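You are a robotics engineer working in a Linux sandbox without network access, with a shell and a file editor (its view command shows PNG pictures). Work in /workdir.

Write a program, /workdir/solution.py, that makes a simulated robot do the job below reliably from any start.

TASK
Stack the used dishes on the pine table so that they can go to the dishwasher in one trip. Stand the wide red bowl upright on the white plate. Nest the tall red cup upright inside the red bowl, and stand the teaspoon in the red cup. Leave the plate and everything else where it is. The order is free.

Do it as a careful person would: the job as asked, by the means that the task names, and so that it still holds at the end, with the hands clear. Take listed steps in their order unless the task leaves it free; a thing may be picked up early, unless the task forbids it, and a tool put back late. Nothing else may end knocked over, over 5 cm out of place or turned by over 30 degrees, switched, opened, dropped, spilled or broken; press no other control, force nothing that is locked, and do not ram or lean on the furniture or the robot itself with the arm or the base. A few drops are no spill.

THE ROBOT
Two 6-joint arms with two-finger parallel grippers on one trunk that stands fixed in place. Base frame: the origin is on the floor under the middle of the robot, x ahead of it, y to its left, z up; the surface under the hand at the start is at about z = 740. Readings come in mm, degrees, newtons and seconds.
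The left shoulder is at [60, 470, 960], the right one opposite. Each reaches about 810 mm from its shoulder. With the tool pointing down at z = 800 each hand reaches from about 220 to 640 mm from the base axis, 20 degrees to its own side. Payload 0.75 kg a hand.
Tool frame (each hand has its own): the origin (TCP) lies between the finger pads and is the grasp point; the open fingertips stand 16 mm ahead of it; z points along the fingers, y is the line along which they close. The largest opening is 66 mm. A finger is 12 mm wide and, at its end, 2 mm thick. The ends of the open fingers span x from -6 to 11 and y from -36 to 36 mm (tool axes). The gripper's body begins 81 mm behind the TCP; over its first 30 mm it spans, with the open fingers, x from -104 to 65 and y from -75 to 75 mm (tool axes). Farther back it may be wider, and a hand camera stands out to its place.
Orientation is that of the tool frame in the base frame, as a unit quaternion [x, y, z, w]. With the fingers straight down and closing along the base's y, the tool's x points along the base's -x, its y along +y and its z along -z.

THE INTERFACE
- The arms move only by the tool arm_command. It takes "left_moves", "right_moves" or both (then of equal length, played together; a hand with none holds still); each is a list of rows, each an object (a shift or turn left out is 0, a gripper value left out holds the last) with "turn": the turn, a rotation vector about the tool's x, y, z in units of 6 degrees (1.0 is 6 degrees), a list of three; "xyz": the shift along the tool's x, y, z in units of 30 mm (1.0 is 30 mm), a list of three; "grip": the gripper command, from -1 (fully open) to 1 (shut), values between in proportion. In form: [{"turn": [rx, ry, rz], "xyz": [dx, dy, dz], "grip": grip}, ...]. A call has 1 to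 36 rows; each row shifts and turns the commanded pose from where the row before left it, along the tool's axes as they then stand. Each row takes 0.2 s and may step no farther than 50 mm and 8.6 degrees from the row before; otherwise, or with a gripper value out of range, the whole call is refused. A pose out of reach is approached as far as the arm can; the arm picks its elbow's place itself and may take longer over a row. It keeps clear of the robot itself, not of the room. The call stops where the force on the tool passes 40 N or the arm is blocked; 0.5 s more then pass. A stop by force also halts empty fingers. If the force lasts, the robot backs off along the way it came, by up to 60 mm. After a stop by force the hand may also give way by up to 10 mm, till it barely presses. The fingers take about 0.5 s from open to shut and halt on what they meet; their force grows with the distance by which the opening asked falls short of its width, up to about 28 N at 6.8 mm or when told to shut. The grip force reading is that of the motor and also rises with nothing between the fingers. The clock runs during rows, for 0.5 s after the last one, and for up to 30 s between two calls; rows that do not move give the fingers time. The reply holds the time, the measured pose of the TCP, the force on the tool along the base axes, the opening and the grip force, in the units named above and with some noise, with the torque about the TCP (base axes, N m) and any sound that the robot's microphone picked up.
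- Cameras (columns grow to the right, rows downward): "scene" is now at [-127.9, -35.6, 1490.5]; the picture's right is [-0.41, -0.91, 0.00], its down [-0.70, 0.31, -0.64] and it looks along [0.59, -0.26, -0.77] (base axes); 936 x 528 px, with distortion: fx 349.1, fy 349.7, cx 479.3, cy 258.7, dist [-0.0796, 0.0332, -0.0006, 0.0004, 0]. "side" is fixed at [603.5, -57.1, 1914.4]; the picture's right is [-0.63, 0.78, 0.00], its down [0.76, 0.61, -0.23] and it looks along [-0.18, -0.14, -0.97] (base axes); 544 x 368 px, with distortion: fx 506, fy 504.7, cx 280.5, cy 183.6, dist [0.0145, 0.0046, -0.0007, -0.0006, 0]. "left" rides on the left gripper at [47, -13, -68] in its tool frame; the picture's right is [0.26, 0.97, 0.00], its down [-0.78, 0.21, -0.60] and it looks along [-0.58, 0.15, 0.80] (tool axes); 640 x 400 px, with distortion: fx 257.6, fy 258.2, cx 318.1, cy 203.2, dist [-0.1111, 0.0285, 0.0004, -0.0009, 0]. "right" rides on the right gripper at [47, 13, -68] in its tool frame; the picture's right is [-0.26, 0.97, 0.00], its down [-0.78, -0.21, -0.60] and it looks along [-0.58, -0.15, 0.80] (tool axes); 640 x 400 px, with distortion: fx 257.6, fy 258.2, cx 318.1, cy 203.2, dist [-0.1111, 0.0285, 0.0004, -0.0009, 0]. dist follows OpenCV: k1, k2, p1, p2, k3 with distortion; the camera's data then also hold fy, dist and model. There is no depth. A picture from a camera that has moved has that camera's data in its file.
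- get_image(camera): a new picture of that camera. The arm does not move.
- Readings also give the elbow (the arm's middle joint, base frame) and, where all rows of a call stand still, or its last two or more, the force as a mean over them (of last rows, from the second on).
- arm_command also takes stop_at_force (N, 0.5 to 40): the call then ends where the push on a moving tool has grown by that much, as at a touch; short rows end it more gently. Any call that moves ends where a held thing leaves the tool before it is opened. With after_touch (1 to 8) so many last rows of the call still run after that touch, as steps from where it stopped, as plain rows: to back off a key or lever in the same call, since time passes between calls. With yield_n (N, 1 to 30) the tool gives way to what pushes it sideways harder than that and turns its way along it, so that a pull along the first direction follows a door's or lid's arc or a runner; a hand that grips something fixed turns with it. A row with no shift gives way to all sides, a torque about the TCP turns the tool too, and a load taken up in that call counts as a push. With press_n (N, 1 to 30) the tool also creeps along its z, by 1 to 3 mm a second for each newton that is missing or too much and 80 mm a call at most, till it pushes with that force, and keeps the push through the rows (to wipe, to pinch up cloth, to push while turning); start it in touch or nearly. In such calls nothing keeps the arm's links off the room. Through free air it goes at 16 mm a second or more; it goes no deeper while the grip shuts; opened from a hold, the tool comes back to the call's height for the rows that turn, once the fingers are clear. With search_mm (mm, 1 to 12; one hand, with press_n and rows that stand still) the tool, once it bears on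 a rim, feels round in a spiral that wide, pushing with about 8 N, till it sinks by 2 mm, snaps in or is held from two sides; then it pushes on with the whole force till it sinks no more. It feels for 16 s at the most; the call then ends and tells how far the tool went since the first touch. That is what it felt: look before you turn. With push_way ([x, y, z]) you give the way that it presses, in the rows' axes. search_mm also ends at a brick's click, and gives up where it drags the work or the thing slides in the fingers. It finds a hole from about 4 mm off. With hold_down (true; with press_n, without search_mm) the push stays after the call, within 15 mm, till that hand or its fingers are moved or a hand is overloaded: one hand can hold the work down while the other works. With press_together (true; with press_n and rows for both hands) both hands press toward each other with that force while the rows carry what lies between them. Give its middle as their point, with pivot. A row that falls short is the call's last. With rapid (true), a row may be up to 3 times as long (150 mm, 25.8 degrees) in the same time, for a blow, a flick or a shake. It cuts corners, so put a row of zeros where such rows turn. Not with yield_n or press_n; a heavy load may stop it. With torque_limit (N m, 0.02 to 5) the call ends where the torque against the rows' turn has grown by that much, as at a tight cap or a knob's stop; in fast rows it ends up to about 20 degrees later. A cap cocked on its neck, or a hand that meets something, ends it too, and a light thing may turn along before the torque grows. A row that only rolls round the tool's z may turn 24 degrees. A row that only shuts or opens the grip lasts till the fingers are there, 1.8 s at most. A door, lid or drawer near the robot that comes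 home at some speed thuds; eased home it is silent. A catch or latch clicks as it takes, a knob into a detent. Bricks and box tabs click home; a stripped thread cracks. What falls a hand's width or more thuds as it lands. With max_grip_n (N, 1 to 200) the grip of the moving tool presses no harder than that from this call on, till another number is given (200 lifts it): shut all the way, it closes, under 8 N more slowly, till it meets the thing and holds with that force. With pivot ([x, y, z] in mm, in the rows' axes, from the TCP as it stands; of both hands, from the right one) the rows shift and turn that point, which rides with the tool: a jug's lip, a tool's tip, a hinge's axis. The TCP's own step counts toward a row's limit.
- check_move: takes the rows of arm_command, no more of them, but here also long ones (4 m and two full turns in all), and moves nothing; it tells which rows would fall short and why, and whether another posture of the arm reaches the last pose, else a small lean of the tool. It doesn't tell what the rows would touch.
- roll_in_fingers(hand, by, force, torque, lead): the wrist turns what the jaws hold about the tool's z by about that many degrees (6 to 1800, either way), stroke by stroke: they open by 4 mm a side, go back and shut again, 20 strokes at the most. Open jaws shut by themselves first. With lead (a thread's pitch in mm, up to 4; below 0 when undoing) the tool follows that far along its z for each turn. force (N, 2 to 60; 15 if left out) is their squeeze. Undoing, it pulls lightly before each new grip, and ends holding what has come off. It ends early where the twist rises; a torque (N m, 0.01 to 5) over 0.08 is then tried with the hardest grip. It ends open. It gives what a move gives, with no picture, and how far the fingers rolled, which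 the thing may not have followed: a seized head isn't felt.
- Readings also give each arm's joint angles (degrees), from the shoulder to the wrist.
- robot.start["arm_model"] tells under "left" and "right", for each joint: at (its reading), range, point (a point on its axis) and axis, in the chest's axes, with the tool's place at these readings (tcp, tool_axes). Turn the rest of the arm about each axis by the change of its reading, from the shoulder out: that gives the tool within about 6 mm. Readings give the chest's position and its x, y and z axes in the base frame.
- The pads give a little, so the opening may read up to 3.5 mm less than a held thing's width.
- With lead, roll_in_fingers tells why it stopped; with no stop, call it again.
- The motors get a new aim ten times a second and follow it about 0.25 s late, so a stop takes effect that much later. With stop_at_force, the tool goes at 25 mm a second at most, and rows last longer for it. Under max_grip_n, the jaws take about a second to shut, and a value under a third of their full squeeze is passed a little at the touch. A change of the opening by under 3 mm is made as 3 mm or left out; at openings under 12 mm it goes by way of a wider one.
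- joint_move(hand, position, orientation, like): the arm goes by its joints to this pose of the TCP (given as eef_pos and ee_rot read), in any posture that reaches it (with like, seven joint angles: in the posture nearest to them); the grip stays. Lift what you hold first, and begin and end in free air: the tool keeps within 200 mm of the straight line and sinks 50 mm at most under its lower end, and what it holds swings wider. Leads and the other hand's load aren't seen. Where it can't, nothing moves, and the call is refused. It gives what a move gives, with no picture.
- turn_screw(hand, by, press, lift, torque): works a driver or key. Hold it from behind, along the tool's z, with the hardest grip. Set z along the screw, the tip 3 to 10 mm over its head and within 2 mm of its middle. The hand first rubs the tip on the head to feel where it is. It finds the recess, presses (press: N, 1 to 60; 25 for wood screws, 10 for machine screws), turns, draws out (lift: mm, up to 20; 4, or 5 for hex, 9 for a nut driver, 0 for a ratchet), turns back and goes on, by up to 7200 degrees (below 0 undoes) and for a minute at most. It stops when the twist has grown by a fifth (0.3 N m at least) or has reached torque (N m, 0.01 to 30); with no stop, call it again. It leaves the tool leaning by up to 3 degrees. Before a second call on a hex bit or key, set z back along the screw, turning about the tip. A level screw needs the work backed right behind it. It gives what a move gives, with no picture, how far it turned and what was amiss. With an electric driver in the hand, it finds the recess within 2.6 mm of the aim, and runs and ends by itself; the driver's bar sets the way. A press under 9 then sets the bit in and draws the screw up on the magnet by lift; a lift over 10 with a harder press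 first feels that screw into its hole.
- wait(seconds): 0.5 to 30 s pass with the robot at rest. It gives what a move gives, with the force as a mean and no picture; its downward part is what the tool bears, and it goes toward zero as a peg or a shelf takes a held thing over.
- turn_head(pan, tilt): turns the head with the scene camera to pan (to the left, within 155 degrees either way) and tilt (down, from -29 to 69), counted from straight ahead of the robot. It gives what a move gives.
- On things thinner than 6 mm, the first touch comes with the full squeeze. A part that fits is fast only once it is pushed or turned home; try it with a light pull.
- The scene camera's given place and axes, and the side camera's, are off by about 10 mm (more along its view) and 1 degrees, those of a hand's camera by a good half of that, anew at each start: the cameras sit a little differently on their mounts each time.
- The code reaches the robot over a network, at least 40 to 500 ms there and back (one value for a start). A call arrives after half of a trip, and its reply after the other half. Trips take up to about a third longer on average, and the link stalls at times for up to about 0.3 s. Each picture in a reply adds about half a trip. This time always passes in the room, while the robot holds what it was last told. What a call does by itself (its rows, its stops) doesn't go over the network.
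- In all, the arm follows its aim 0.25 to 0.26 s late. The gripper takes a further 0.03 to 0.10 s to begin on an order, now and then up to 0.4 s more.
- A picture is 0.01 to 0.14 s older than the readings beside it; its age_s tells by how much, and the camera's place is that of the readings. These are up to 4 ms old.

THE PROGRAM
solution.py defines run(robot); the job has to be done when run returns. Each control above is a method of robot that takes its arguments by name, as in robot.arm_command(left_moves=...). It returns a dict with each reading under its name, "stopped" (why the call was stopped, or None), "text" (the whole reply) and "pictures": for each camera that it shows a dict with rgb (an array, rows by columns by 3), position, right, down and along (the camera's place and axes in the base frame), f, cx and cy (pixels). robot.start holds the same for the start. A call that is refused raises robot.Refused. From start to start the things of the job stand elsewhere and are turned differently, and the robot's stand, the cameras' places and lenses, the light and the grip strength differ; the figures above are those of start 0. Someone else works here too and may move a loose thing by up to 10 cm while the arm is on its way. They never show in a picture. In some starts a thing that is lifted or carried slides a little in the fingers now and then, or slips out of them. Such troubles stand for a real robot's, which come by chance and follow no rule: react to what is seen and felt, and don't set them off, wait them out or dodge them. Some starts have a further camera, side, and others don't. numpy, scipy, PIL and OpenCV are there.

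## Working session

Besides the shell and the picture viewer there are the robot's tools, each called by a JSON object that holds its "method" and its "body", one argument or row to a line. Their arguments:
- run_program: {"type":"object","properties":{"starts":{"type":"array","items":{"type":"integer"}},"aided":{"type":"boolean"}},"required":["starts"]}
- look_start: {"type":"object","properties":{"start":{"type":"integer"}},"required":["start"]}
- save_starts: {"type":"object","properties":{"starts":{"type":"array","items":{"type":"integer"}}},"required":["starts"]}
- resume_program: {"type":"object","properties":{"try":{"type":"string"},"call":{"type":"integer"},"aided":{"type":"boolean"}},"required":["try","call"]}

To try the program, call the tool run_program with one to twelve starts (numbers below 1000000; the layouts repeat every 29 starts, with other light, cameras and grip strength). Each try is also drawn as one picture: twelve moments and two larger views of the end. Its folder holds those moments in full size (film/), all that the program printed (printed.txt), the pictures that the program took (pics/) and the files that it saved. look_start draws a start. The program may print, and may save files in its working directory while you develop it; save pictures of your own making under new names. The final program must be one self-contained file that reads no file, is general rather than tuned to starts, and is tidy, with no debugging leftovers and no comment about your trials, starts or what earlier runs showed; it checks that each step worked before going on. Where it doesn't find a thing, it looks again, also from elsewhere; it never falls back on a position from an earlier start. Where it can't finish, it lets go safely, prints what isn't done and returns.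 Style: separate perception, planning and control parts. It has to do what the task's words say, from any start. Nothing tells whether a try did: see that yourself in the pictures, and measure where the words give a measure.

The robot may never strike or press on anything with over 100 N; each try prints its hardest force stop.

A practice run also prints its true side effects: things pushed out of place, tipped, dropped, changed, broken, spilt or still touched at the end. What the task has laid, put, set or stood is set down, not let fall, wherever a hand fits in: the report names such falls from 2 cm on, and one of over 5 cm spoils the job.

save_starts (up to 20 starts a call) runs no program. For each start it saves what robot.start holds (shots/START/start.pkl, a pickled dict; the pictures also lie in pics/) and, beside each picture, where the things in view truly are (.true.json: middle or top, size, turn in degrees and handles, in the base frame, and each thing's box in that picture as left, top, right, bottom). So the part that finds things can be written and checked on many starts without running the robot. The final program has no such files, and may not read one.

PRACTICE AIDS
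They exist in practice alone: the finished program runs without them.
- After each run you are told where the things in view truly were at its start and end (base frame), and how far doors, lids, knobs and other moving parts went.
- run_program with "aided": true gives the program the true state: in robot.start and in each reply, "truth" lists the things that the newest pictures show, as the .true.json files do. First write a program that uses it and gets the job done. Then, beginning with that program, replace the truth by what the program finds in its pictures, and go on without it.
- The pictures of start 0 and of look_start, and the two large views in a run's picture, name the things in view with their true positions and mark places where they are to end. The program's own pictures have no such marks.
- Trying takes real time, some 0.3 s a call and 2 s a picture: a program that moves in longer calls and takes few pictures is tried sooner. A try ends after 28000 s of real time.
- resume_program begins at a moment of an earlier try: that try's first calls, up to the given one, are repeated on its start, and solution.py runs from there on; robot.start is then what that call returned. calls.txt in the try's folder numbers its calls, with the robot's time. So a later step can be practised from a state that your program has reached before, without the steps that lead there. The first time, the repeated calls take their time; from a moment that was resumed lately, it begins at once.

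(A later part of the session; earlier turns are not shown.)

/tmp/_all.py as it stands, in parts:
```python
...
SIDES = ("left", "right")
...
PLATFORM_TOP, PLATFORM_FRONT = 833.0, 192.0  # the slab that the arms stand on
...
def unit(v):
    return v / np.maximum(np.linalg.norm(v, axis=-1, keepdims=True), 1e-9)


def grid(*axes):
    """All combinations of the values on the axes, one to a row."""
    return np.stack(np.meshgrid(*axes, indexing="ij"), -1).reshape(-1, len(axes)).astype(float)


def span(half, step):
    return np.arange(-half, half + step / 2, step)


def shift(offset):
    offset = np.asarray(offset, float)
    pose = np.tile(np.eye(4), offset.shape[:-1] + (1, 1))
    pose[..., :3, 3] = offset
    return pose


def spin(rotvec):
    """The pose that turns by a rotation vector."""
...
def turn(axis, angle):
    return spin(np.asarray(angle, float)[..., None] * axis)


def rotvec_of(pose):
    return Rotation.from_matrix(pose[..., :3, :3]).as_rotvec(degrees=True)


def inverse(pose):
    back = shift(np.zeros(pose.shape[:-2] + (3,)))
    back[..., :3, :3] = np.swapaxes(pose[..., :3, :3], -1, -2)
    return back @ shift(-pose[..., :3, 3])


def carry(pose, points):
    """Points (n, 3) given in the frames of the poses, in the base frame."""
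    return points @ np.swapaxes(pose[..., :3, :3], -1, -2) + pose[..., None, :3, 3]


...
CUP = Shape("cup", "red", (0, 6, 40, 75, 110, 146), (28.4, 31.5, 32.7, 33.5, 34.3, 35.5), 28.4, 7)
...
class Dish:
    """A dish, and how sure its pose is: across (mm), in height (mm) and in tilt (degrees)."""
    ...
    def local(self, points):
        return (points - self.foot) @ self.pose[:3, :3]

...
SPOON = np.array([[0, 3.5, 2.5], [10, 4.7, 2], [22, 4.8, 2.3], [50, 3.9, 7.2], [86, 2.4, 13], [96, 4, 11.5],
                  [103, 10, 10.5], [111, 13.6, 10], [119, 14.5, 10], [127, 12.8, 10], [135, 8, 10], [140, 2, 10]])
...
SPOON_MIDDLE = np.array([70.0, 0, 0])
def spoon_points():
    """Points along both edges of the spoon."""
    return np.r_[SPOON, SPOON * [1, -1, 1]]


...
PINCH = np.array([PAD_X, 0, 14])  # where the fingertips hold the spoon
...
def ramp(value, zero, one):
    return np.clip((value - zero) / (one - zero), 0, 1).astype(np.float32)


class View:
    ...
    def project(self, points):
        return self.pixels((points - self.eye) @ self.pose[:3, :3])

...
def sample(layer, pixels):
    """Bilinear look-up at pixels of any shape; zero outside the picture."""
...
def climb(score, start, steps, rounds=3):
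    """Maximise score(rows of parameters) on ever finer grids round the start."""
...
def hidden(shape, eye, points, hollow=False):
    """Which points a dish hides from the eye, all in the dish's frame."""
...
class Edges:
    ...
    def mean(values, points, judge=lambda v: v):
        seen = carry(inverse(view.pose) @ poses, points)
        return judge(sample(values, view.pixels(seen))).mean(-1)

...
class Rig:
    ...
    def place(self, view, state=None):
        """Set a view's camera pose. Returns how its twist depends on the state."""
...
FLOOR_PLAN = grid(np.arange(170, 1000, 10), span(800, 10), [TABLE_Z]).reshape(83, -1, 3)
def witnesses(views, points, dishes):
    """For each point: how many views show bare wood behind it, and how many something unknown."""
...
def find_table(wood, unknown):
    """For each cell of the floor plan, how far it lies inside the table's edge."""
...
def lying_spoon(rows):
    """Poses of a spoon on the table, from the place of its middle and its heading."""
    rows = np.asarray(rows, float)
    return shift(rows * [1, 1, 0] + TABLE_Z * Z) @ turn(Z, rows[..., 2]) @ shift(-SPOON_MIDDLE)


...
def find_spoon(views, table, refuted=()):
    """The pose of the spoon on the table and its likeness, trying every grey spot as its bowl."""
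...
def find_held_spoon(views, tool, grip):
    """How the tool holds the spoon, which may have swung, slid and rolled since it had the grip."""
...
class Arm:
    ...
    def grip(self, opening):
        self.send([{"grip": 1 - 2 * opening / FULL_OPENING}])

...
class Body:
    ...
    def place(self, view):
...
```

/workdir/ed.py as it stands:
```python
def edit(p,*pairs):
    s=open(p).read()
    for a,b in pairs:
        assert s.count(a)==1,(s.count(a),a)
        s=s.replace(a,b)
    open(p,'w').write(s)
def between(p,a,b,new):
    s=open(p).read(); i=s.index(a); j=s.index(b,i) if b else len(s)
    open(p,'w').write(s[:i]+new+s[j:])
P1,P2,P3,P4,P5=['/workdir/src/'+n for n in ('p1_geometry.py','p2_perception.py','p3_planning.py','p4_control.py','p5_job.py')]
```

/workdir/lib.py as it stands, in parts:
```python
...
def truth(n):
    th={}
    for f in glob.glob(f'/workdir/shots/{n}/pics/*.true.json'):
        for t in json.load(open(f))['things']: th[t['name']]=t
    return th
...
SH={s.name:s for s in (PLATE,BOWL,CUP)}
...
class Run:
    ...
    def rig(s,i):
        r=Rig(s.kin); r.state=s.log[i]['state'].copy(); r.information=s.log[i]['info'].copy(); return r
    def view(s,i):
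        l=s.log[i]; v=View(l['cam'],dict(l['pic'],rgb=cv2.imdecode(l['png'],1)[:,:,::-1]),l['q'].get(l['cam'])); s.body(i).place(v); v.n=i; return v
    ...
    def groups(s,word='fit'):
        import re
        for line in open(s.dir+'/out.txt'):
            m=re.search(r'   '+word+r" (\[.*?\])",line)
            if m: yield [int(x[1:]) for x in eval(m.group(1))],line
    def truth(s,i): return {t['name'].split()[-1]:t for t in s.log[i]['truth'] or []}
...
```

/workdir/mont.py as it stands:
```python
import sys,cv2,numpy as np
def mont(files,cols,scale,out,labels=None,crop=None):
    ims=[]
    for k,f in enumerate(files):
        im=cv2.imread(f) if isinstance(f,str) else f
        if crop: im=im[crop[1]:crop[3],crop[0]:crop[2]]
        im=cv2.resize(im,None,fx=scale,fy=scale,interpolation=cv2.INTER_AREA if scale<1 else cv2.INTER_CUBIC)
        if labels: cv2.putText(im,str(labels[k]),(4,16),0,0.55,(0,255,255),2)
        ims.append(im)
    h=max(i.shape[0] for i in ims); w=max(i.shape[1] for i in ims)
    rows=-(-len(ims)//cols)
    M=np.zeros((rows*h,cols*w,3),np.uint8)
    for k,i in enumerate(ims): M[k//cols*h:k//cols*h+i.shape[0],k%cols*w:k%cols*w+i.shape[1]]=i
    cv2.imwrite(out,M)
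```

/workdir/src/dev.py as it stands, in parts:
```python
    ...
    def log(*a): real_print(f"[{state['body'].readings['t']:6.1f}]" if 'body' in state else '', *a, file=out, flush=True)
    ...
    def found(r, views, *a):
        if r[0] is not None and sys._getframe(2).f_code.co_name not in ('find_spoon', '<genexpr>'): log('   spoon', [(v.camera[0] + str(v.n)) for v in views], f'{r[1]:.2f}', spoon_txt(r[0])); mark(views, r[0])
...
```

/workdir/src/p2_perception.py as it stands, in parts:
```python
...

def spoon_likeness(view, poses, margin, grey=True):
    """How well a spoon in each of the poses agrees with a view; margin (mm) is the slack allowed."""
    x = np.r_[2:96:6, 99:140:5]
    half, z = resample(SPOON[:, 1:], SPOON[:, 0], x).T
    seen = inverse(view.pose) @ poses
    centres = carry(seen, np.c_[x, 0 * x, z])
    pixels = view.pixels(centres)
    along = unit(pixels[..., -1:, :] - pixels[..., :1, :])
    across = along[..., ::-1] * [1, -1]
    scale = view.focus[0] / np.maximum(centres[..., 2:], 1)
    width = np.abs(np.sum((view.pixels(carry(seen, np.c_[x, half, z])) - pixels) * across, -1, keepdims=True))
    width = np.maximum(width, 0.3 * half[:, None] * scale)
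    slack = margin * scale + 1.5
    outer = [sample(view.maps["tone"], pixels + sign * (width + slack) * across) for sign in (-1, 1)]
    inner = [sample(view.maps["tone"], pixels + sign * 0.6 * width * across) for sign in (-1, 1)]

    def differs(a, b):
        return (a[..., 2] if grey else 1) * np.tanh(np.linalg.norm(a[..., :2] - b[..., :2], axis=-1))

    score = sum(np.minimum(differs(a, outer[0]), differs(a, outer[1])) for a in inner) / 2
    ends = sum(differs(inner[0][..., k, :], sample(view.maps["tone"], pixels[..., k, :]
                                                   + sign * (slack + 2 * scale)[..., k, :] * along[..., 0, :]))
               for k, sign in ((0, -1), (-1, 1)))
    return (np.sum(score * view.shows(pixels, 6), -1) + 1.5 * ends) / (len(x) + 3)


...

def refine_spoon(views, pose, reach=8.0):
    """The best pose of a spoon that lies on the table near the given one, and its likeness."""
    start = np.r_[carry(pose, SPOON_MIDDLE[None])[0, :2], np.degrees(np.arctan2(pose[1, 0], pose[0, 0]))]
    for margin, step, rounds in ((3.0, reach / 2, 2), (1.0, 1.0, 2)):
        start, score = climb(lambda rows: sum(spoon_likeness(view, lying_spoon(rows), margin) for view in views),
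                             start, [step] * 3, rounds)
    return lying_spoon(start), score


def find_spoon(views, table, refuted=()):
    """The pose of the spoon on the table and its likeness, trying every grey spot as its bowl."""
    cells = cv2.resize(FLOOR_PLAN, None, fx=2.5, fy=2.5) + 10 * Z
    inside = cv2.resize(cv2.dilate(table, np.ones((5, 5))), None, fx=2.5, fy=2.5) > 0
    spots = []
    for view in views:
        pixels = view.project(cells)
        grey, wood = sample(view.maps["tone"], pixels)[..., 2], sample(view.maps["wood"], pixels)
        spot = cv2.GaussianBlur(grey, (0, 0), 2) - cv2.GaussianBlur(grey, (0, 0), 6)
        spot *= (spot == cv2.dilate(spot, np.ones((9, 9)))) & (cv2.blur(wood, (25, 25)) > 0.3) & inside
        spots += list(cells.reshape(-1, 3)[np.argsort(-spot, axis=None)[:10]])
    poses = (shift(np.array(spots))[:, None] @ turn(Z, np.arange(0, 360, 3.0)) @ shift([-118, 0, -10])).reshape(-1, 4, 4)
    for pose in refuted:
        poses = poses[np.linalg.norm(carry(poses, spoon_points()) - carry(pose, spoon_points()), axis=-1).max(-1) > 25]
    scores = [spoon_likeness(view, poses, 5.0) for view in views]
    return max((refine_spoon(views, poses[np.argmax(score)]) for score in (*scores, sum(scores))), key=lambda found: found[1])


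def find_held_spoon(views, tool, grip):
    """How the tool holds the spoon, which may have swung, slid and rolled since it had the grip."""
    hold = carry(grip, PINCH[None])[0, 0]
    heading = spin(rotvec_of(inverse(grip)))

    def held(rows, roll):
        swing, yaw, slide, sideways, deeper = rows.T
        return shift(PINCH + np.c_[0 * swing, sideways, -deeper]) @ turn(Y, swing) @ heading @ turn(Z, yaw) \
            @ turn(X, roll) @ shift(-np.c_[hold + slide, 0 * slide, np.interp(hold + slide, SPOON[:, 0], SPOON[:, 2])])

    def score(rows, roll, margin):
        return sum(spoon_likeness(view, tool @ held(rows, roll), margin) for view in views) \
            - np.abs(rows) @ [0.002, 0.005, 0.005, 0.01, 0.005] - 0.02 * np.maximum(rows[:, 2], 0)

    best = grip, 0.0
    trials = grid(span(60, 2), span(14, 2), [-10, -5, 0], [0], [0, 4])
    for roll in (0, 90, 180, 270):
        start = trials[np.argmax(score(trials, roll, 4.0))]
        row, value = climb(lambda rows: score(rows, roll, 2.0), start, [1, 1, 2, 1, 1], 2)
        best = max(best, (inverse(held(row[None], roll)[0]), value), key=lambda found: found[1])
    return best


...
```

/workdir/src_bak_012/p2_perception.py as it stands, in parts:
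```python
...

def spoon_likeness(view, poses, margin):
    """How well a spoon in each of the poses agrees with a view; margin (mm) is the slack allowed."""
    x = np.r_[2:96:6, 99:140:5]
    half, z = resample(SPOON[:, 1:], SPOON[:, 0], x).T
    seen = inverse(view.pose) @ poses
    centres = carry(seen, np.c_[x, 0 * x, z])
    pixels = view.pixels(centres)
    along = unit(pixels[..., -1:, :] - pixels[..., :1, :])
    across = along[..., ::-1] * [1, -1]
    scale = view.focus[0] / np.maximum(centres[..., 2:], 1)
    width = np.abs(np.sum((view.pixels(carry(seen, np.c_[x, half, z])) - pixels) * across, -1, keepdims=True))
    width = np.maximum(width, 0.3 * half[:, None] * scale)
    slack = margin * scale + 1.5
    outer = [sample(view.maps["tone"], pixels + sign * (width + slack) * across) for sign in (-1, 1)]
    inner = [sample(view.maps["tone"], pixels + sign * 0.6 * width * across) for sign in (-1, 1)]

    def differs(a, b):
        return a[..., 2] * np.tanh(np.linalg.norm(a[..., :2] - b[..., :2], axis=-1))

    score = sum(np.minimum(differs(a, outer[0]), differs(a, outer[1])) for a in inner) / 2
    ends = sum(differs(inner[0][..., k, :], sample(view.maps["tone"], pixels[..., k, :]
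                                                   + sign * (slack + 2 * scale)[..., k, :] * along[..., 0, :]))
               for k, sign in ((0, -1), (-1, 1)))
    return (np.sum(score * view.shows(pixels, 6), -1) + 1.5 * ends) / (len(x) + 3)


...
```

View /workdir/v/a1.png

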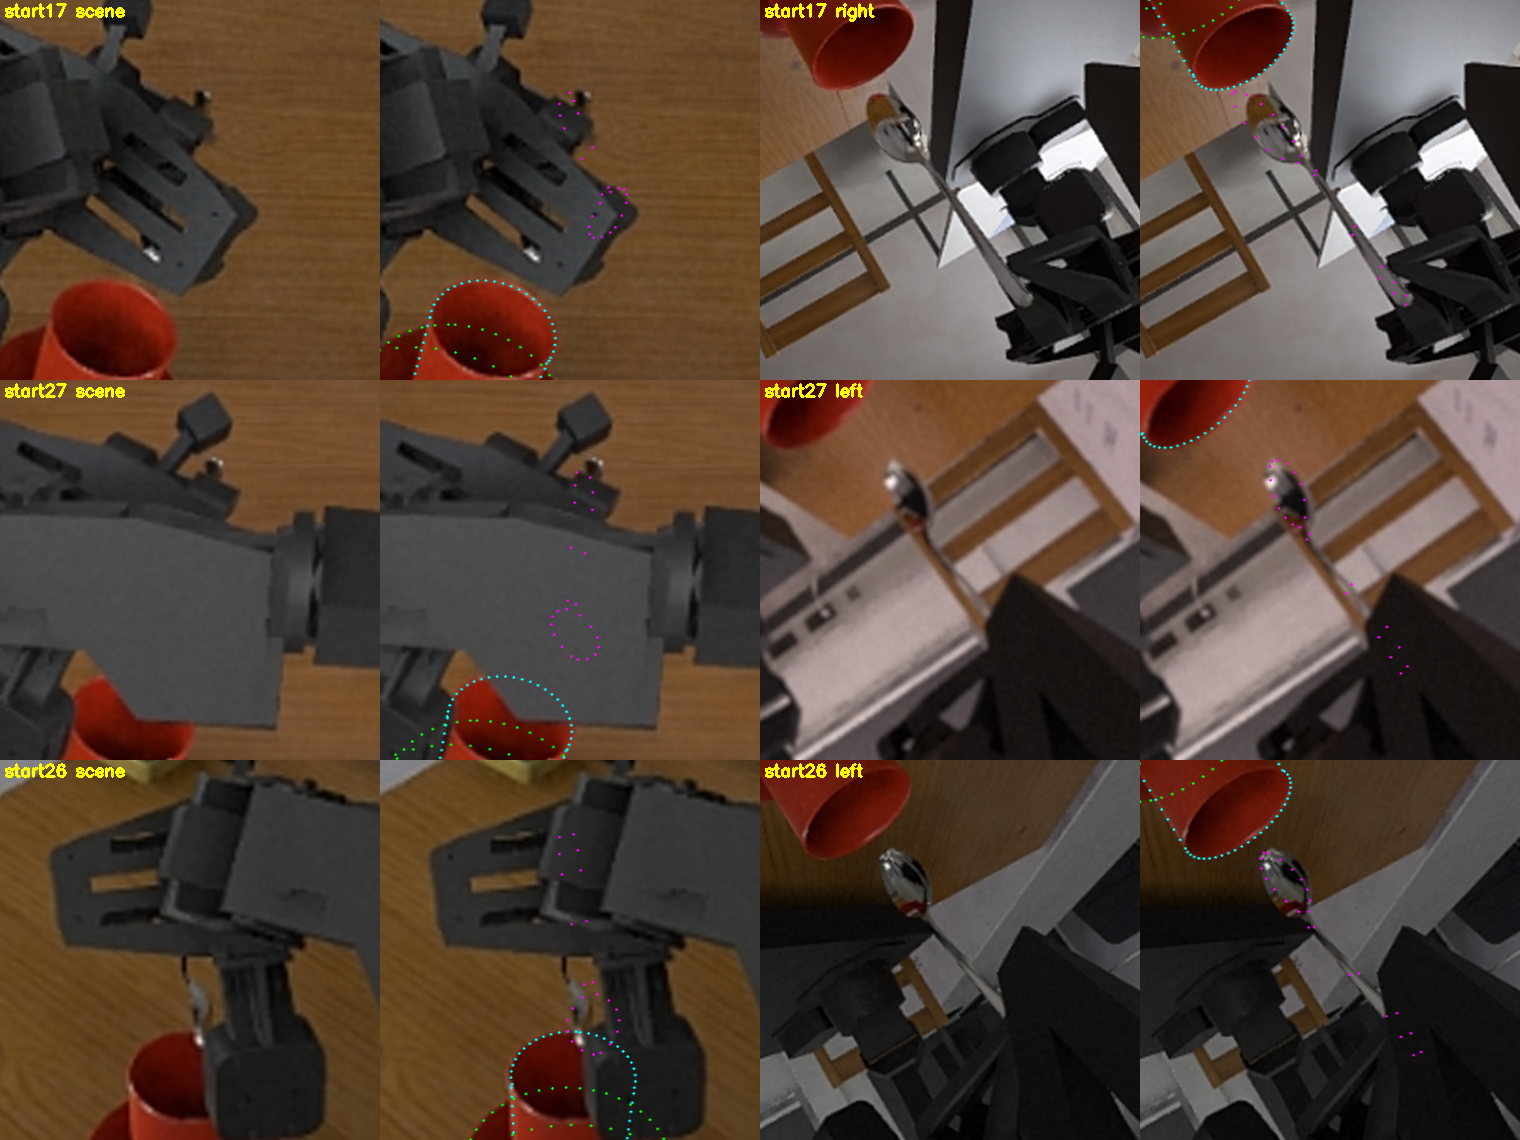

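```bash
cd /workdir && cat > e1.py <<'E'
from ed import *
# ---------------- perception
edit(P2,
('''def refine_spoon(views, pose, reach=8.0):''','''def lying_likeness(view, poses, margin):
    """The likeness of a spoon on the table; unlike the table's edge, it has wood on both sides."""
    flanks = [sample(view.maps["wood"], view.project(carry(poses, SPOON * [1, sign, 0] + 12 * sign * Y))).mean(-1)
              for sign in (-1, 1)]
    return spoon_likeness(view, poses, margin) * ramp(np.minimum(*flanks), 0.1, 0.35)


def refine_spoon(views, pose, reach=8.0):'''),
('sum(spoon_likeness(view, lying_spoon(rows), margin) for view in views)','sum(lying_likeness(view, lying_spoon(rows), margin) for view in views)'),
('scores = [spoon_likeness(view, poses, 5.0) for view in views]','scores = [lying_likeness(view, poses, 5.0) for view in views]'),
('def spoon_likeness(view, poses, margin, grey=True):','def spoon_likeness(view, poses, margin):'),
('return (a[..., 2] if grey else 1) * np.tanh','return a[..., 2] * np.tanh'),
)
between(P2,'def find_held_spoon',None,'''def find_held_spoon(views, tool, grip, opening):
    """How the tool holds the spoon, which may have swung, slid and rolled since it took the grip."""
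    hold = carry(grip, PINCH[None])[0, 0]
    heading = spin(rotvec_of(inverse(grip)))

    def held(rows, roll):
        swing, yaw, slide, sideways, deeper = rows.T
        return shift(PINCH + np.c_[0 * swing, sideways, -deeper]) @ turn(Y, swing) @ heading @ turn(Z, yaw) \\
            @ turn(X, roll) @ shift(-np.c_[hold + slide, 0 * slide, np.interp(hold + slide, SPOON[:, 0], SPOON[:, 2])])

    def score(rows, roll, margin):
        return sum(spoon_likeness(view, tool @ held(rows, roll), margin) for view in views) \\
            - 0.12 * np.tanh(np.abs(rows[:, 0]) / 20) - np.abs(rows[:, 1:]) @ [0.008, 0.005, 0.01, 0.005] \\
            - 0.02 * np.maximum(rows[:, 2], 0)

    best = grip, 0.0
    trials = grid(span(60, 2), span(10, 2), [-10, -5, 0], [0], [0, 4])
    for roll in (0, 180) if opening > 5 else (90, 270):  # pinched by its edges or by its faces
        start = trials[np.argmax(score(trials, roll, 4.0))]
        row, value = climb(lambda rows: score(rows, roll, 2.0), start, [1, 1, 2, 1, 1], 2)
        best = max(best, (inverse(held(row[None], roll)[0]), value), key=lambda found: found[1])
    return best


def floor_cover(view, cup):
    """How much of the cup's dark floor is covered; a spoon there mirrors the bright wall. None if hidden."""
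    floor = grid(span(CUP.floor_radius, 2), span(CUP.floor_radius, 2), [CUP.floor_height])
    floor = floor[np.hypot(*floor[:, :2].T) < CUP.floor_radius - 5]
    eye = cup.local(view.eye)
    at_mouth = floor + (eye - floor) * (CUP.height - CUP.floor_height) / (eye[2] - CUP.floor_height)
    in_sight = np.hypot(*at_mouth[:, :2].T) < CUP.rim - 6
    if in_sight.mean() < 0.6:
        return None
    red = sample(view.image[..., 0], view.project(carry(cup.pose, floor[in_sight])))
    return np.mean(red > 1.6 * np.percentile(red, 25) + 8)


''')
E
python3 e1.py && cat > t21.py <<'E'
# held-spoon regression
from lib import *
for d in sorted(glob.glob('runs/01[45]*')):
    n=d.split('/')[1]; r=Run(n); g0=None
    for idx,line in r.groups('held'):
        vs=[r.view(i) for i in idx]
        for v in vs: v.pose=r.log[v.n]['pose']
        l=r.log[idx[0]]
        if g0 is None: g0=l['grip']
        side=[s for s in SIDES if s!=vs[1].camera][0]
        t=r.truth(idx[1])['teaspoon']; cup=dict(l['dishes'])['cup']; off=cup[:3,3]+73*cup[:3,2]-r.truth(idx[1])['cup']['centre']
        def err(P): return carry(P,np.array([[70,0,7.]]))[0]-t['centre']-off
        g,sc=find_held_spoon(vs,l['tool'],g0,l['w'][side])
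        print(n,idx,f"w{l['w'][side]:.1f} sc{sc:.2f} new",err(l['tool']@inverse(g)),'old',err(l['spoon']),'nominal',err(l['tool']@inverse(g0)),'chg',rotvec_of(g0@inverse(g)),'view.y',round(abs(unit(vs[1].eye-t['centre'])@l['tool'][:3,1]),2))
E
python3 t21.py
```

```text
014_start10 [53, 55] w8.1 sc0.43 new [ 0.1 -0.4 -5. ] old [-0.4 -2.   8.5] nominal [-1.4 -0.2 -2.4] chg [-0.   1.  -0.5] view.y 0.13
014_start11 [53, 55] w8.1 sc0.38 new [ 0.7  1.6 -2. ] old [0.6 0.9 2. ] nominal [-4.  -0.2 -1.9] chg [180.   -0.    2.4] view.y 0.94
014_start11 [56, 58] w8.1 sc0.51 new [ 3.1 -0.5 -6.3] old [-0.8 -0.2  1.5] nominal [-4.3 -0.9 -2.9] chg [-179.9   -1.6    3.1] view.y 0.97
014_start12 [63, 64] w8.1 sc0.56 new [ 0.5  0.4 -0. ] old [0.6 0.1 0.3] nominal [ 1.7  1.6 -1. ] chg [0. 5. 0.] view.y 0.36
014_start12 [66, 67] w8.1 sc0.70 new [-1.   1.5  1.2] old [-0.2 -0.   1.9] nominal [ 0.9  1.9 -2. ] chg [0.  5.5 1. ] view.y 0.51
014_start7 [58, 59] w8.1 sc0.50 new [ 0.6 -1.5  2.7] old [ 1.2 -0.2 14.4] nominal [ 3.1 -9.4  3.2] chg [-179.9   -1.6    3.1] view.y 0.21
014_start8 [55, 57] w7.8 sc0.40 new [ 0.  45.6 35.5] old [ 2.2 -1.   3.3] nominal [ 0.   3.7 -2.2] chg [  3.5 -56.4  -6.4] view.y 0.28
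015_start14 [58, 60] w8.1 sc0.44 new [3.3 1.7 2.2] old [3.3 1.7 2.2] nominal [ 4.3 -1.1  0.7] chg [0. 2. 0.] view.y 0.21
015_start15 [89, 90] w7.9 sc0.40 new [ 0.4  0.8 -1.4] old [ 0.4 -0.2 -1.6] nominal [ 1.4  0.8 -4.4] chg [0.  6.5 0.5] view.y 0.41
015_start17 [56, 58] w7.7 sc0.53 new [-3.2  1.7 -0.3] old [  5.4 -16.6   6.8] nominal [-4.5  8.2 -1.6] chg [179.9   6.3  -0. ] view.y 0.46
015_start18 [53, 54] w8.0 sc0.49 new [ 1.2 -1.3 -1.7] old [ 1.2 -1.3 -1.7] nominal [ 1.6  0.7 -1.9] chg [0.1 5.  1.5] view.y 0.37
015_start19 [58, 60] w8.1 sc0.50 new [0.5 2.2 1.4] old [0.5 2.2 1.4] nominal [ 0.4  0.3 -0.7] chg [0.  3.5 0. ] view.y 0.12
015_start19 [61, 63] w8.1 sc0.52 new [0.8 2.1 1.9] old [0.5 0.6 1.4] nominal [ 0.   0.5 -1.1] chg [-0.   5.  -0.5] view.y 0.07
015_start21 [60, 62] w8.0 sc0.54 new [ 0.1  2.3 -0.7] old [1.9 1.7 1.3] nominal [-0.2  1.7 -1. ] chg [0.  2.5 0. ] view.y 0.36
015_start24 [58, 60] w7.8 sc0.52 new [2.2 1.6 1.7] old [2.2 1.6 1.7] nominal [3.  1.3 1.9] chg [0.  1.5 0.5] view.y 0.63
015_start25 [58, 60] w8.0 sc0.47 new [2.  2.8 3.8] old [2.  2.8 3.8] nominal [1.9 3.3 0.7] chg [0.  7.5 0. ] view.y 0.15
015_start26 [55, 56] w1.9 sc0.50 new [-0.5 -1.6 -3.4] old [-1.4 -4.7 -4.1] nominal [ 3.9  1.9 -4.6] chg [89.3  1.2 11.4] view.y 0.82
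015_start26 [58, 59] w1.9 sc0.29 new [-2.5 -9.5 -6.1] old [-2.2 -8.4 -6.1] nominal [ 3.4 -1.2 -5.5] chg [-90.1  -9.   -1.2] view.y 0.99
015_start27 [53, 54] w7.8 sc0.29 new [ 1.3  1.1 -5.6] old [ 0.7 -6.8 -6.3] nominal [-1.4  3.4 -4. ] chg [0. 5. 0.] view.y 0.76
015_start27 [56, 57] w7.8 sc0.45 new [-1.9  0.6 -2.1] old [ 3.3 -1.1 -8.5] nominal [-1.4  4.  -5.2] chg [ 0.  10.5  0.5] view.y 0.73
015_start27 [59, 60] w7.8 sc0.43 new [-1.5  1.9 -0.4] old [-0.5  1.6 -3.1] nominal [-2.2  4.3 -3.7] chg [ 0.1 10.5  1.5] view.y 0.77
015_start9 [93, 95] w8.2 sc0.59 new [-0.4  0.9 -0.4] old [-0.   1.2 -0.1] nominal [-0.7  1.2 -0.2] chg [0. 3. 0.] view.y 0.49
015_start9 [96, 98] w8.2 sc0.66 new [-0.  -0.3 -0. ] old [ 0.2 -0.6 -0. ] nominal [-0.7  0.9  0.4] chg [0.  3.5 0. ] view.y 0.31
```

```bash
cd /workdir && cat > t22.py <<'E'
# find_spoon regression over the surveys of logged runs (also those where the spoon is in the cup)
from lib import *
import re
for d in sorted(glob.glob('runs/'+sys.argv[1]+'*')):
    n=d.split('/')[1]; r=Run(n); lines=open(d+'/out.txt').read().split('\n'); sv=[]
    for k,l in enumerate(lines):
        if l.endswith('] survey'):
            for m in lines[k:k+4]:
                mm=re.search(r"fit (\[.*?\])",m)
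                if mm: sv.append([int(x[1:]) for x in eval(mm.group(1))]); break
    votes=0
    cal=[i for i in range(sv[0][0]) if r.log[i]['cam']!='scene']
    ds=[Dish(SH[a],T) for a,T in r.log[sv[0][0]]['dishes']]; rig=r.rig(sv[0][0]); vs=[r.view(i) for i in cal]
    for v in vs: rig.place(v)
    votes=witnesses(vs,FLOOR_PLAN,ds)
    for j,idx in enumerate(sv[:6]):
        vs=[r.view(i) for i in idx]
        for v in vs: v.pose=r.log[v.n]['pose']
        ds=[Dish(SH[a],T) for a,T in r.log[idx[0]]['dishes']]
        votes=votes+witnesses(vs,FLOOR_PLAN,ds); table=find_table(*votes)
        if j<2: continue
        P,sc=find_spoon(vs,table); t=r.truth(idx[-1]).get('teaspoon'); c=carry(P,np.array([[70,0,7.]]))[0]
        e=np.linalg.norm(c-t['centre']) if t else -1
        P2,sc2=find_spoon(vs,table,[P]) if 0<e<20 else (P,sc)
        c2=carry(P2,np.array([[70,0,7.]]))[0]
        print(n,idx,f"sc{sc:.2f}",c,f'err{e:.0f}','true z',t and t['centre'][2],[round(float(lying_likeness(v,P,1.0)),2) for v in vs],f'next {sc2:.2f} at {np.linalg.norm(c2-c):.0f}',flush=True)
E
(python3 t22.py 015_start1 > /tmp/a.txt & python3 t22.py 015_start2 > /tmp/b.txt; wait); cat /tmp/a.txt /tmp/b.txt
```

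```text
015_start14 [31, 32, 33] sc1.32 [397.  343.4 747. ] err6 true z 747.0 [0.43, 0.63, 0.26] next 0.75 at 95
015_start14 [53, 54, 55] sc1.05 [396.5 344.5 747. ] err6 true z 747.0 [0.4, 0.65, 0.0] next 0.56 at 98
015_start14 [61, 62, 63] sc0.49 [889.3 221.7 747. ] err605 true z 839.0 [0.24, 0.08, 0.16] next 0.49 at 0
015_start15 [57, 58, 59] sc0.90 [486.3  38.4 747. ] err10 true z 747.0 [0.47, 0.35, 0.09] next 0.58 at 95
015_start15 [79, 80, 81] sc1.11 [484.6  38.5 747. ] err9 true z 747.0 [0.46, 0.3, 0.35] next 0.74 at 95
015_start15 [84, 85, 86] sc1.21 [333.8 -47.8 747. ] err8 true z 747.0 [0.55, 0.14, 0.51] next 0.77 at 8
015_start15 [92, 93, 94] sc0.46 [ 762.7 -843.8  747. ] err666 true z 839.0 [0.45, 0.0, 0.0] next 0.46 at 0
015_start17 [51, 52, 53] sc1.03 [312.1  60.2 747. ] err7 true z 747.0 [0.44, 0.51, 0.09] next 0.62 at 0
015_start18 [48, 49, 50] sc1.31 [364.7  41.3 747. ] err5 true z 747.0 [0.46, 0.37, 0.48] next 0.76 at 3
015_start18 [56, 57, 58] sc0.41 [231.5  36.3 747. ] err378 true z 839.0 [0.0, 0.03, 0.38] next 0.41 at 0
015_start19 [48, 49, 50] sc1.16 [306.7 107.4 747. ] err2 true z 747.0 [0.53, 0.6, 0.02] next 0.67 at 1073
015_start19 [53, 54, 55] sc1.25 [411.3 199.9 747. ] err4 true z 747.0 [0.5, 0.56, 0.19] next 0.60 at 1085
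015_start19 [64, 65, 66] sc0.63 [ 760.2 -808.3  747. ] err811 true z 840.0 [0.43, 0.2, 0.0] next 0.63 at 0
015_start21 [33, 34, 35] sc1.17 [375.3 194.3 747. ] err6 true z 747.0 [0.42, 0.46, 0.29] next 0.77 at 93
015_start21 [55, 56, 57] sc0.99 [376.3 190.8 747. ] err9 true z 747.0 [0.43, 0.52, 0.04] next 0.57 at 94
015_start21 [63, 64, 65] sc0.53 [ 227.  -445.6  747. ] err367 true z 840.0 [0.0, 0.53, 0.0] next 0.53 at 0
015_start22 [51, 52, 53] sc0.73 [337.6 151.7 747. ] err3 true z 747.0 [0.47, 0.26, 0.0] next 0.65 at 476
015_start22 [54, 55, 56] sc0.65 [ 173.  -294.1  747. ] err478 true z 747.0 [0.0, 0.37, 0.29] next 0.65 at 0
015_start22 [57, 58, 59] sc0.67 [ 173.  -295.1  747. ] err479 true z 747.0 [0.0, 0.39, 0.28] next 0.67 at 0
015_start22 [60, 61, 62] sc0.65 [ 173.5 -285.1  747. ] err469 true z 747.0 [0.0, 0.4, 0.24] next 0.65 at 0
015_start24 [48, 49, 50] sc1.13 [346.   46.4 747. ] err3 true z 747.0 [0.57, 0.52, 0.04] next 0.72 at 1
015_start24 [53, 54, 55] sc0.98 [292.  -26.6 747. ] err3 true z 747.0 [0.54, 0.44, 0.0] next 0.69 at 3
015_start24 [61, 62, 63] sc0.45 [ 641.3 -844.3  747. ] err699 true z 840.0 [0.35, 0.09, 0.0] next 0.45 at 0
015_start25 [48, 49, 50] sc0.76 [322.5  76.5 747. ] err3 true z 747.0 [0.54, 0.22, 0.0] next 0.55 at 1041
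015_start25 [53, 54, 55] sc1.15 [447.2 197.8 747. ] err0 true z 747.0 [0.4, 0.53, 0.22] next 0.71 at 99
015_start25 [61, 62, 63] sc0.49 [ 777.2 -841.8  747. ] err837 true z 840.0 [0.39, 0.1, 0.0] next 0.49 at 0
015_start26 [45, 46, 47] sc0.80 [672.  211.3 747. ] err3 true z 747.0 [0.34, 0.46, 0.0] next 0.60 at 95
015_start26 [50, 51, 52] sc1.19 [ 328.  -162.9  747. ] err6 true z 747.0 [0.49, 0.55, 0.15] next 0.70 at 6
015_start26 [61, 62, 63] sc0.54 [ 960.2 -345.7  747. ] err619 true z 837.0 [0.16, 0.25, 0.13] next 0.54 at 0
015_start27 [48, 49, 50] sc0.96 [354.8  58.2 747. ] err2 true z 747.0 [0.48, 0.38, 0.11] next 0.55 at 999
015_start27 [62, 63, 64] sc0.58 [ 812.2 -853.8  747. ] err826 true z 839.0 [0.37, 0.21, 0.0] next 0.58 at 0
```

```bash
cd /workdir && cat > e2.py <<'E'
from ed import *
between(P2,'def find_spoon(','def find_held_spoon','''def find_spoon(views, table, refuted=()):
    """The pose of the spoon on the table and its likeness, trying every grey spot in reach as its bowl."""
    cells = cv2.resize(FLOOR_PLAN, None, fx=2.5, fy=2.5) + 10 * Z
    inside = cv2.resize(cv2.dilate(table, np.ones((5, 5))), None, fx=2.5, fy=2.5) > 0
    inside &= (cells[..., 0] > PLATFORM_FRONT) & (np.hypot(cells[..., 0], np.abs(cells[..., 1]) - 250) < 850)
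    spots = []
    for view in views:
        pixels = view.project(cells)
        grey, wood = sample(view.maps["tone"], pixels)[..., 2], sample(view.maps["wood"], pixels)
        spot = cv2.GaussianBlur(grey, (0, 0), 2) - cv2.GaussianBlur(grey, (0, 0), 6)
        spot *= (spot == cv2.dilate(spot, np.ones((9, 9)))) & (cv2.blur(wood, (25, 25)) > 0.3) & inside
        spots += list(cells.reshape(-1, 3)[np.argsort(-spot, axis=None)[:15]])
    poses = shift(np.array(spots))[:, None] @ turn(Z, np.arange(0, 360, 3.0)) @ shift([-118, 0, -10])
    middles = carry(poses, SPOON_MIDDLE[None])[..., 0, :]
    allowed = middles[..., 0] > PLATFORM_FRONT
    for pose in refuted:
        allowed &= np.linalg.norm(carry(poses, spoon_points()) - carry(pose, spoon_points()), axis=-1).max(-1) > 25
    scores = [allowed * lying_likeness(view, poses, 5.0) for view in views]
    guesses = {(k, np.argmax(score[k])) for score in (*scores, sum(scores)) for k in np.argsort(-score.max(1))[:3]}
    return max((refine_spoon(views, poses[guess]) for guess in sorted(guesses)), key=lambda found: found[1])


''')
edit(P2,('''            - 0.12 * np.tanh(np.abs(rows[:, 0]) / 20) - np.abs(rows[:, 1:]) @ [0.008, 0.005, 0.01, 0.005] \\
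            - 0.02 * np.maximum(rows[:, 2], 0)''','''            - np.abs(rows) @ [0.006, 0.008, 0.005, 0.01, 0.005] - 0.02 * np.maximum(rows[:, 2], 0)'''),
('trials = grid(span(60, 2), span(10, 2)','trials = grid(span(24, 2), span(10, 2)'))
E
python3 e2.py; (python3 t22.py 015_start1 > /tmp/a.txt & python3 t22.py 015_start2 > /tmp/b.txt; wait); cat /tmp/a.txt /tmp/b.txt; python3 t21.py
```

```text
015_start14 [31, 32, 33] sc1.32 [397.  343.4 747. ] err6 true z 747.0 [0.43, 0.63, 0.26] next 0.83 at 1
015_start14 [53, 54, 55] sc1.05 [396.5 344.5 747. ] err6 true z 747.0 [0.4, 0.65, 0.0] next 1.05 at 0
015_start14 [61, 62, 63] sc0.62 [ 230.5 -327.3  747. ] err386 true z 839.0 [0.0, 0.62, 0.0] next 0.62 at 0
015_start15 [57, 58, 59] sc0.90 [486.3  38.3 747. ] err10 true z 747.0 [0.47, 0.34, 0.09] next 0.58 at 95
015_start15 [79, 80, 81] sc1.11 [484.6  38.5 747. ] err9 true z 747.0 [0.46, 0.3, 0.35] next 1.11 at 0
015_start15 [84, 85, 86] sc1.21 [333.8 -47.8 747. ] err8 true z 747.0 [0.55, 0.14, 0.51] next 0.77 at 8
015_start15 [92, 93, 94] sc0.51 [725.3 213.1 747. ] err670 true z 839.0 [0.08, 0.09, 0.33] next 0.51 at 0
015_start17 [51, 52, 53] sc1.03 [311.9  59.9 747. ] err7 true z 747.0 [0.43, 0.51, 0.09] next 0.65 at 91
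015_start18 [48, 49, 50] sc1.31 [364.7  41.3 747. ] err5 true z 747.0 [0.46, 0.37, 0.48] next 0.76 at 3
015_start18 [56, 57, 58] sc0.45 [731.9 204.  747. ] err666 true z 839.0 [0.11, 0.05, 0.29] next 0.45 at 0
015_start19 [48, 49, 50] sc1.16 [306.7 107.4 747. ] err2 true z 747.0 [0.53, 0.6, 0.02] next 0.73 at 4
015_start19 [53, 54, 55] sc1.25 [411.2 199.8 747. ] err4 true z 747.0 [0.5, 0.56, 0.19] next 0.62 at 97
015_start19 [64, 65, 66] sc0.59 [ 647.6 -802.8  747. ] err752 true z 840.0 [0.4, 0.19, 0.0] next 0.59 at 0
015_start21 [33, 34, 35] sc1.17 [375.2 194.7 747. ] err5 true z 747.0 [0.42, 0.46, 0.29] next 0.77 at 93
015_start21 [55, 56, 57] sc0.99 [376.3 190.8 747. ] err9 true z 747.0 [0.43, 0.52, 0.04] next 0.57 at 94
015_start21 [63, 64, 65] sc0.53 [ 227.  -445.6  747. ] err367 true z 840.0 [0.0, 0.53, 0.0] next 0.53 at 0
015_start22 [51, 52, 53] sc0.73 [337.6 151.7 747. ] err3 true z 747.0 [0.47, 0.26, 0.0] next 0.52 at 95
015_start22 [54, 55, 56] sc0.74 [337.5 151.9 747. ] err3 true z 747.0 [0.46, 0.28, 0.0] next 0.52 at 95
015_start22 [57, 58, 59] sc0.73 [337.6 152.2 747. ] err3 true z 747.0 [0.46, 0.27, 0.0] next 0.52 at 96
015_start22 [60, 61, 62] sc0.70 [337.5 152.4 747. ] err3 true z 747.0 [0.46, 0.24, 0.0] next 0.52 at 95
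015_start24 [48, 49, 50] sc1.13 [346.   46.4 747. ] err3 true z 747.0 [0.57, 0.52, 0.04] next 0.72 at 1
015_start24 [53, 54, 55] sc0.98 [292.  -26.6 747. ] err3 true z 747.0 [0.54, 0.44, 0.0] next 0.69 at 3
015_start24 [61, 62, 63] sc0.47 [724.3 264.3 747. ] err627 true z 840.0 [0.12, 0.05, 0.3] next 0.47 at 0
015_start25 [48, 49, 50] sc0.76 [322.5  76.6 747. ] err2 true z 747.0 [0.54, 0.22, 0.0] next 0.50 at 96
015_start25 [53, 54, 55] sc1.15 [447.2 197.8 747. ] err0 true z 747.0 [0.4, 0.53, 0.22] next 0.71 at 99
015_start25 [61, 62, 63] sc0.50 [230.   74.1 747. ] err257 true z 840.0 [0.0, 0.29, 0.21] next 0.50 at 0
015_start26 [45, 46, 47] sc0.80 [672.  211.1 747. ] err4 true z 747.0 [0.34, 0.46, 0.0] next 0.60 at 96
015_start26 [50, 51, 52] sc1.19 [ 328.  -162.9  747. ] err6 true z 747.0 [0.49, 0.55, 0.15] next 0.70 at 6
015_start26 [61, 62, 63] sc0.41 [ 537.9 -773.   747. ] err756 true z 837.0 [0.17, 0.24, 0.0] next 0.41 at 0
015_start27 [48, 49, 50] sc0.96 [354.8  58.2 747. ] err2 true z 747.0 [0.48, 0.38, 0.11] next 0.96 at 0
015_start27 [62, 63, 64] sc0.46 [683.1 270.5 747. ] err596 true z 839.0 [0.16, 0.04, 0.26] next 0.46 at 0
014_start10 [53, 55] w8.1 sc0.43 new [ 0.1 -0.4 -5. ] old [-0.4 -2.   8.5] nominal [-1.4 -0.2 -2.4] chg [-0.   1.  -0.5] view.y 0.13
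014_start11 [53, 55] w8.1 sc0.38 new [ 0.7  1.6 -2. ] old [0.6 0.9 2. ] nominal [-4.  -0.2 -1.9] chg [180.   -0.    2.4] view.y 0.94
014_start11 [56, 58] w8.1 sc0.51 new [ 3.1 -0.5 -6.3] old [-0.8 -0.2  1.5] nominal [-4.3 -0.9 -2.9] chg [-179.9   -1.6    3.1] view.y 0.97
014_start12 [63, 64] w8.1 sc0.56 new [ 0.5  0.4 -0. ] old [0.6 0.1 0.3] nominal [ 1.7  1.6 -1. ] chg [0. 5. 0.] view.y 0.36
014_start12 [66, 67] w8.1 sc0.70 new [-1.   1.5  1.2] old [-0.2 -0.   1.9] nominal [ 0.9  1.9 -2. ] chg [0.  5.5 1. ] view.y 0.51
014_start7 [58, 59] w8.1 sc0.50 new [ 0.6 -1.5  2.7] old [ 1.2 -0.2 14.4] nominal [ 3.1 -9.4  3.2] chg [-179.9   -1.6    3.1] view.y 0.21
014_start8 [55, 57] w7.8 sc0.39 new [ 0.6  0.  -3.3] old [ 2.2 -1.   3.3] nominal [ 0.   3.7 -2.2] chg [179.9  -0.    7.1] view.y 0.28
015_start14 [58, 60] w8.1 sc0.44 new [3.3 1.7 2.2] old [3.3 1.7 2.2] nominal [ 4.3 -1.1  0.7] chg [0. 2. 0.] view.y 0.21
015_start15 [89, 90] w7.9 sc0.40 new [ 0.4  0.8 -1.4] old [ 0.4 -0.2 -1.6] nominal [ 1.4  0.8 -4.4] chg [0.  6.5 0.5] view.y 0.41
015_start17 [56, 58] w7.7 sc0.53 new [-3.2  1.7 -0.3] old [  5.4 -16.6   6.8] nominal [-4.5  8.2 -1.6] chg [179.9   6.3  -0. ] view.y 0.46
015_start18 [53, 54] w8.0 sc0.49 new [ 1. -0. -1.] old [ 1.2 -1.3 -1.7] nominal [ 1.6  0.7 -1.9] chg [0.  4.5 1. ] view.y 0.37
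015_start19 [58, 60] w8.1 sc0.50 new [0.5 2.2 1.4] old [0.5 2.2 1.4] nominal [ 0.4  0.3 -0.7] chg [0.  3.5 0. ] view.y 0.12
015_start19 [61, 63] w8.1 sc0.52 new [0.8 2.1 1.9] old [0.5 0.6 1.4] nominal [ 0.   0.5 -1.1] chg [-0.   5.  -0.5] view.y 0.07
015_start21 [60, 62] w8.0 sc0.54 new [ 0.1  2.3 -0.7] old [1.9 1.7 1.3] nominal [-0.2  1.7 -1. ] chg [0.  2.5 0. ] view.y 0.36
015_start24 [58, 60] w7.8 sc0.52 new [2.2 1.6 1.7] old [2.2 1.6 1.7] nominal [3.  1.3 1.9] chg [0.  1.5 0.5] view.y 0.63
015_start25 [58, 60] w8.0 sc0.47 new [2.  2.8 3.8] old [2.  2.8 3.8] nominal [1.9 3.3 0.7] chg [0.  7.5 0. ] view.y 0.15
015_start26 [55, 56] w1.9 sc0.49 new [-0.5 -1.6 -3.4] old [-1.4 -4.7 -4.1] nominal [ 3.9  1.9 -4.6] chg [89.3  1.2 11.4] view.y 0.82
015_start26 [58, 59] w1.9 sc0.29 new [-2.5 -9.5 -6.1] old [-2.2 -8.4 -6.1] nominal [ 3.4 -1.2 -5.5] chg [-90.1  -9.   -1.2] view.y 0.99
015_start27 [53, 54] w7.8 sc0.29 new [ 1.3  1.1 -5.6] old [ 0.7 -6.8 -6.3] nominal [-1.4  3.4 -4. ] chg [0. 5. 0.] view.y 0.76
015_start27 [56, 57] w7.8 sc0.44 new [-1.9  0.6 -2.1] old [ 3.3 -1.1 -8.5] nominal [-1.4  4.  -5.2] chg [ 0.  10.5  0.5] view.y 0.73
015_start27 [59, 60] w7.8 sc0.42 new [-1.5  1.9 -0.4] old [-0.5  1.6 -3.1] nominal [-2.2  4.3 -3.7] chg [ 0.1 10.5  1.5] view.y 0.77
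015_start9 [93, 95] w8.2 sc0.59 new [-0.4  0.9 -0.4] old [-0.   1.2 -0.1] nominal [-0.7  1.2 -0.2] chg [0. 3. 0.] view.y 0.49
015_start9 [96, 98] w8.2 sc0.66 new [-0.  -0.3 -0. ] old [ 0.2 -0.6 -0. ] nominal [-0.7  0.9  0.4] chg [0.  3.5 0. ] view.y 0.31
```

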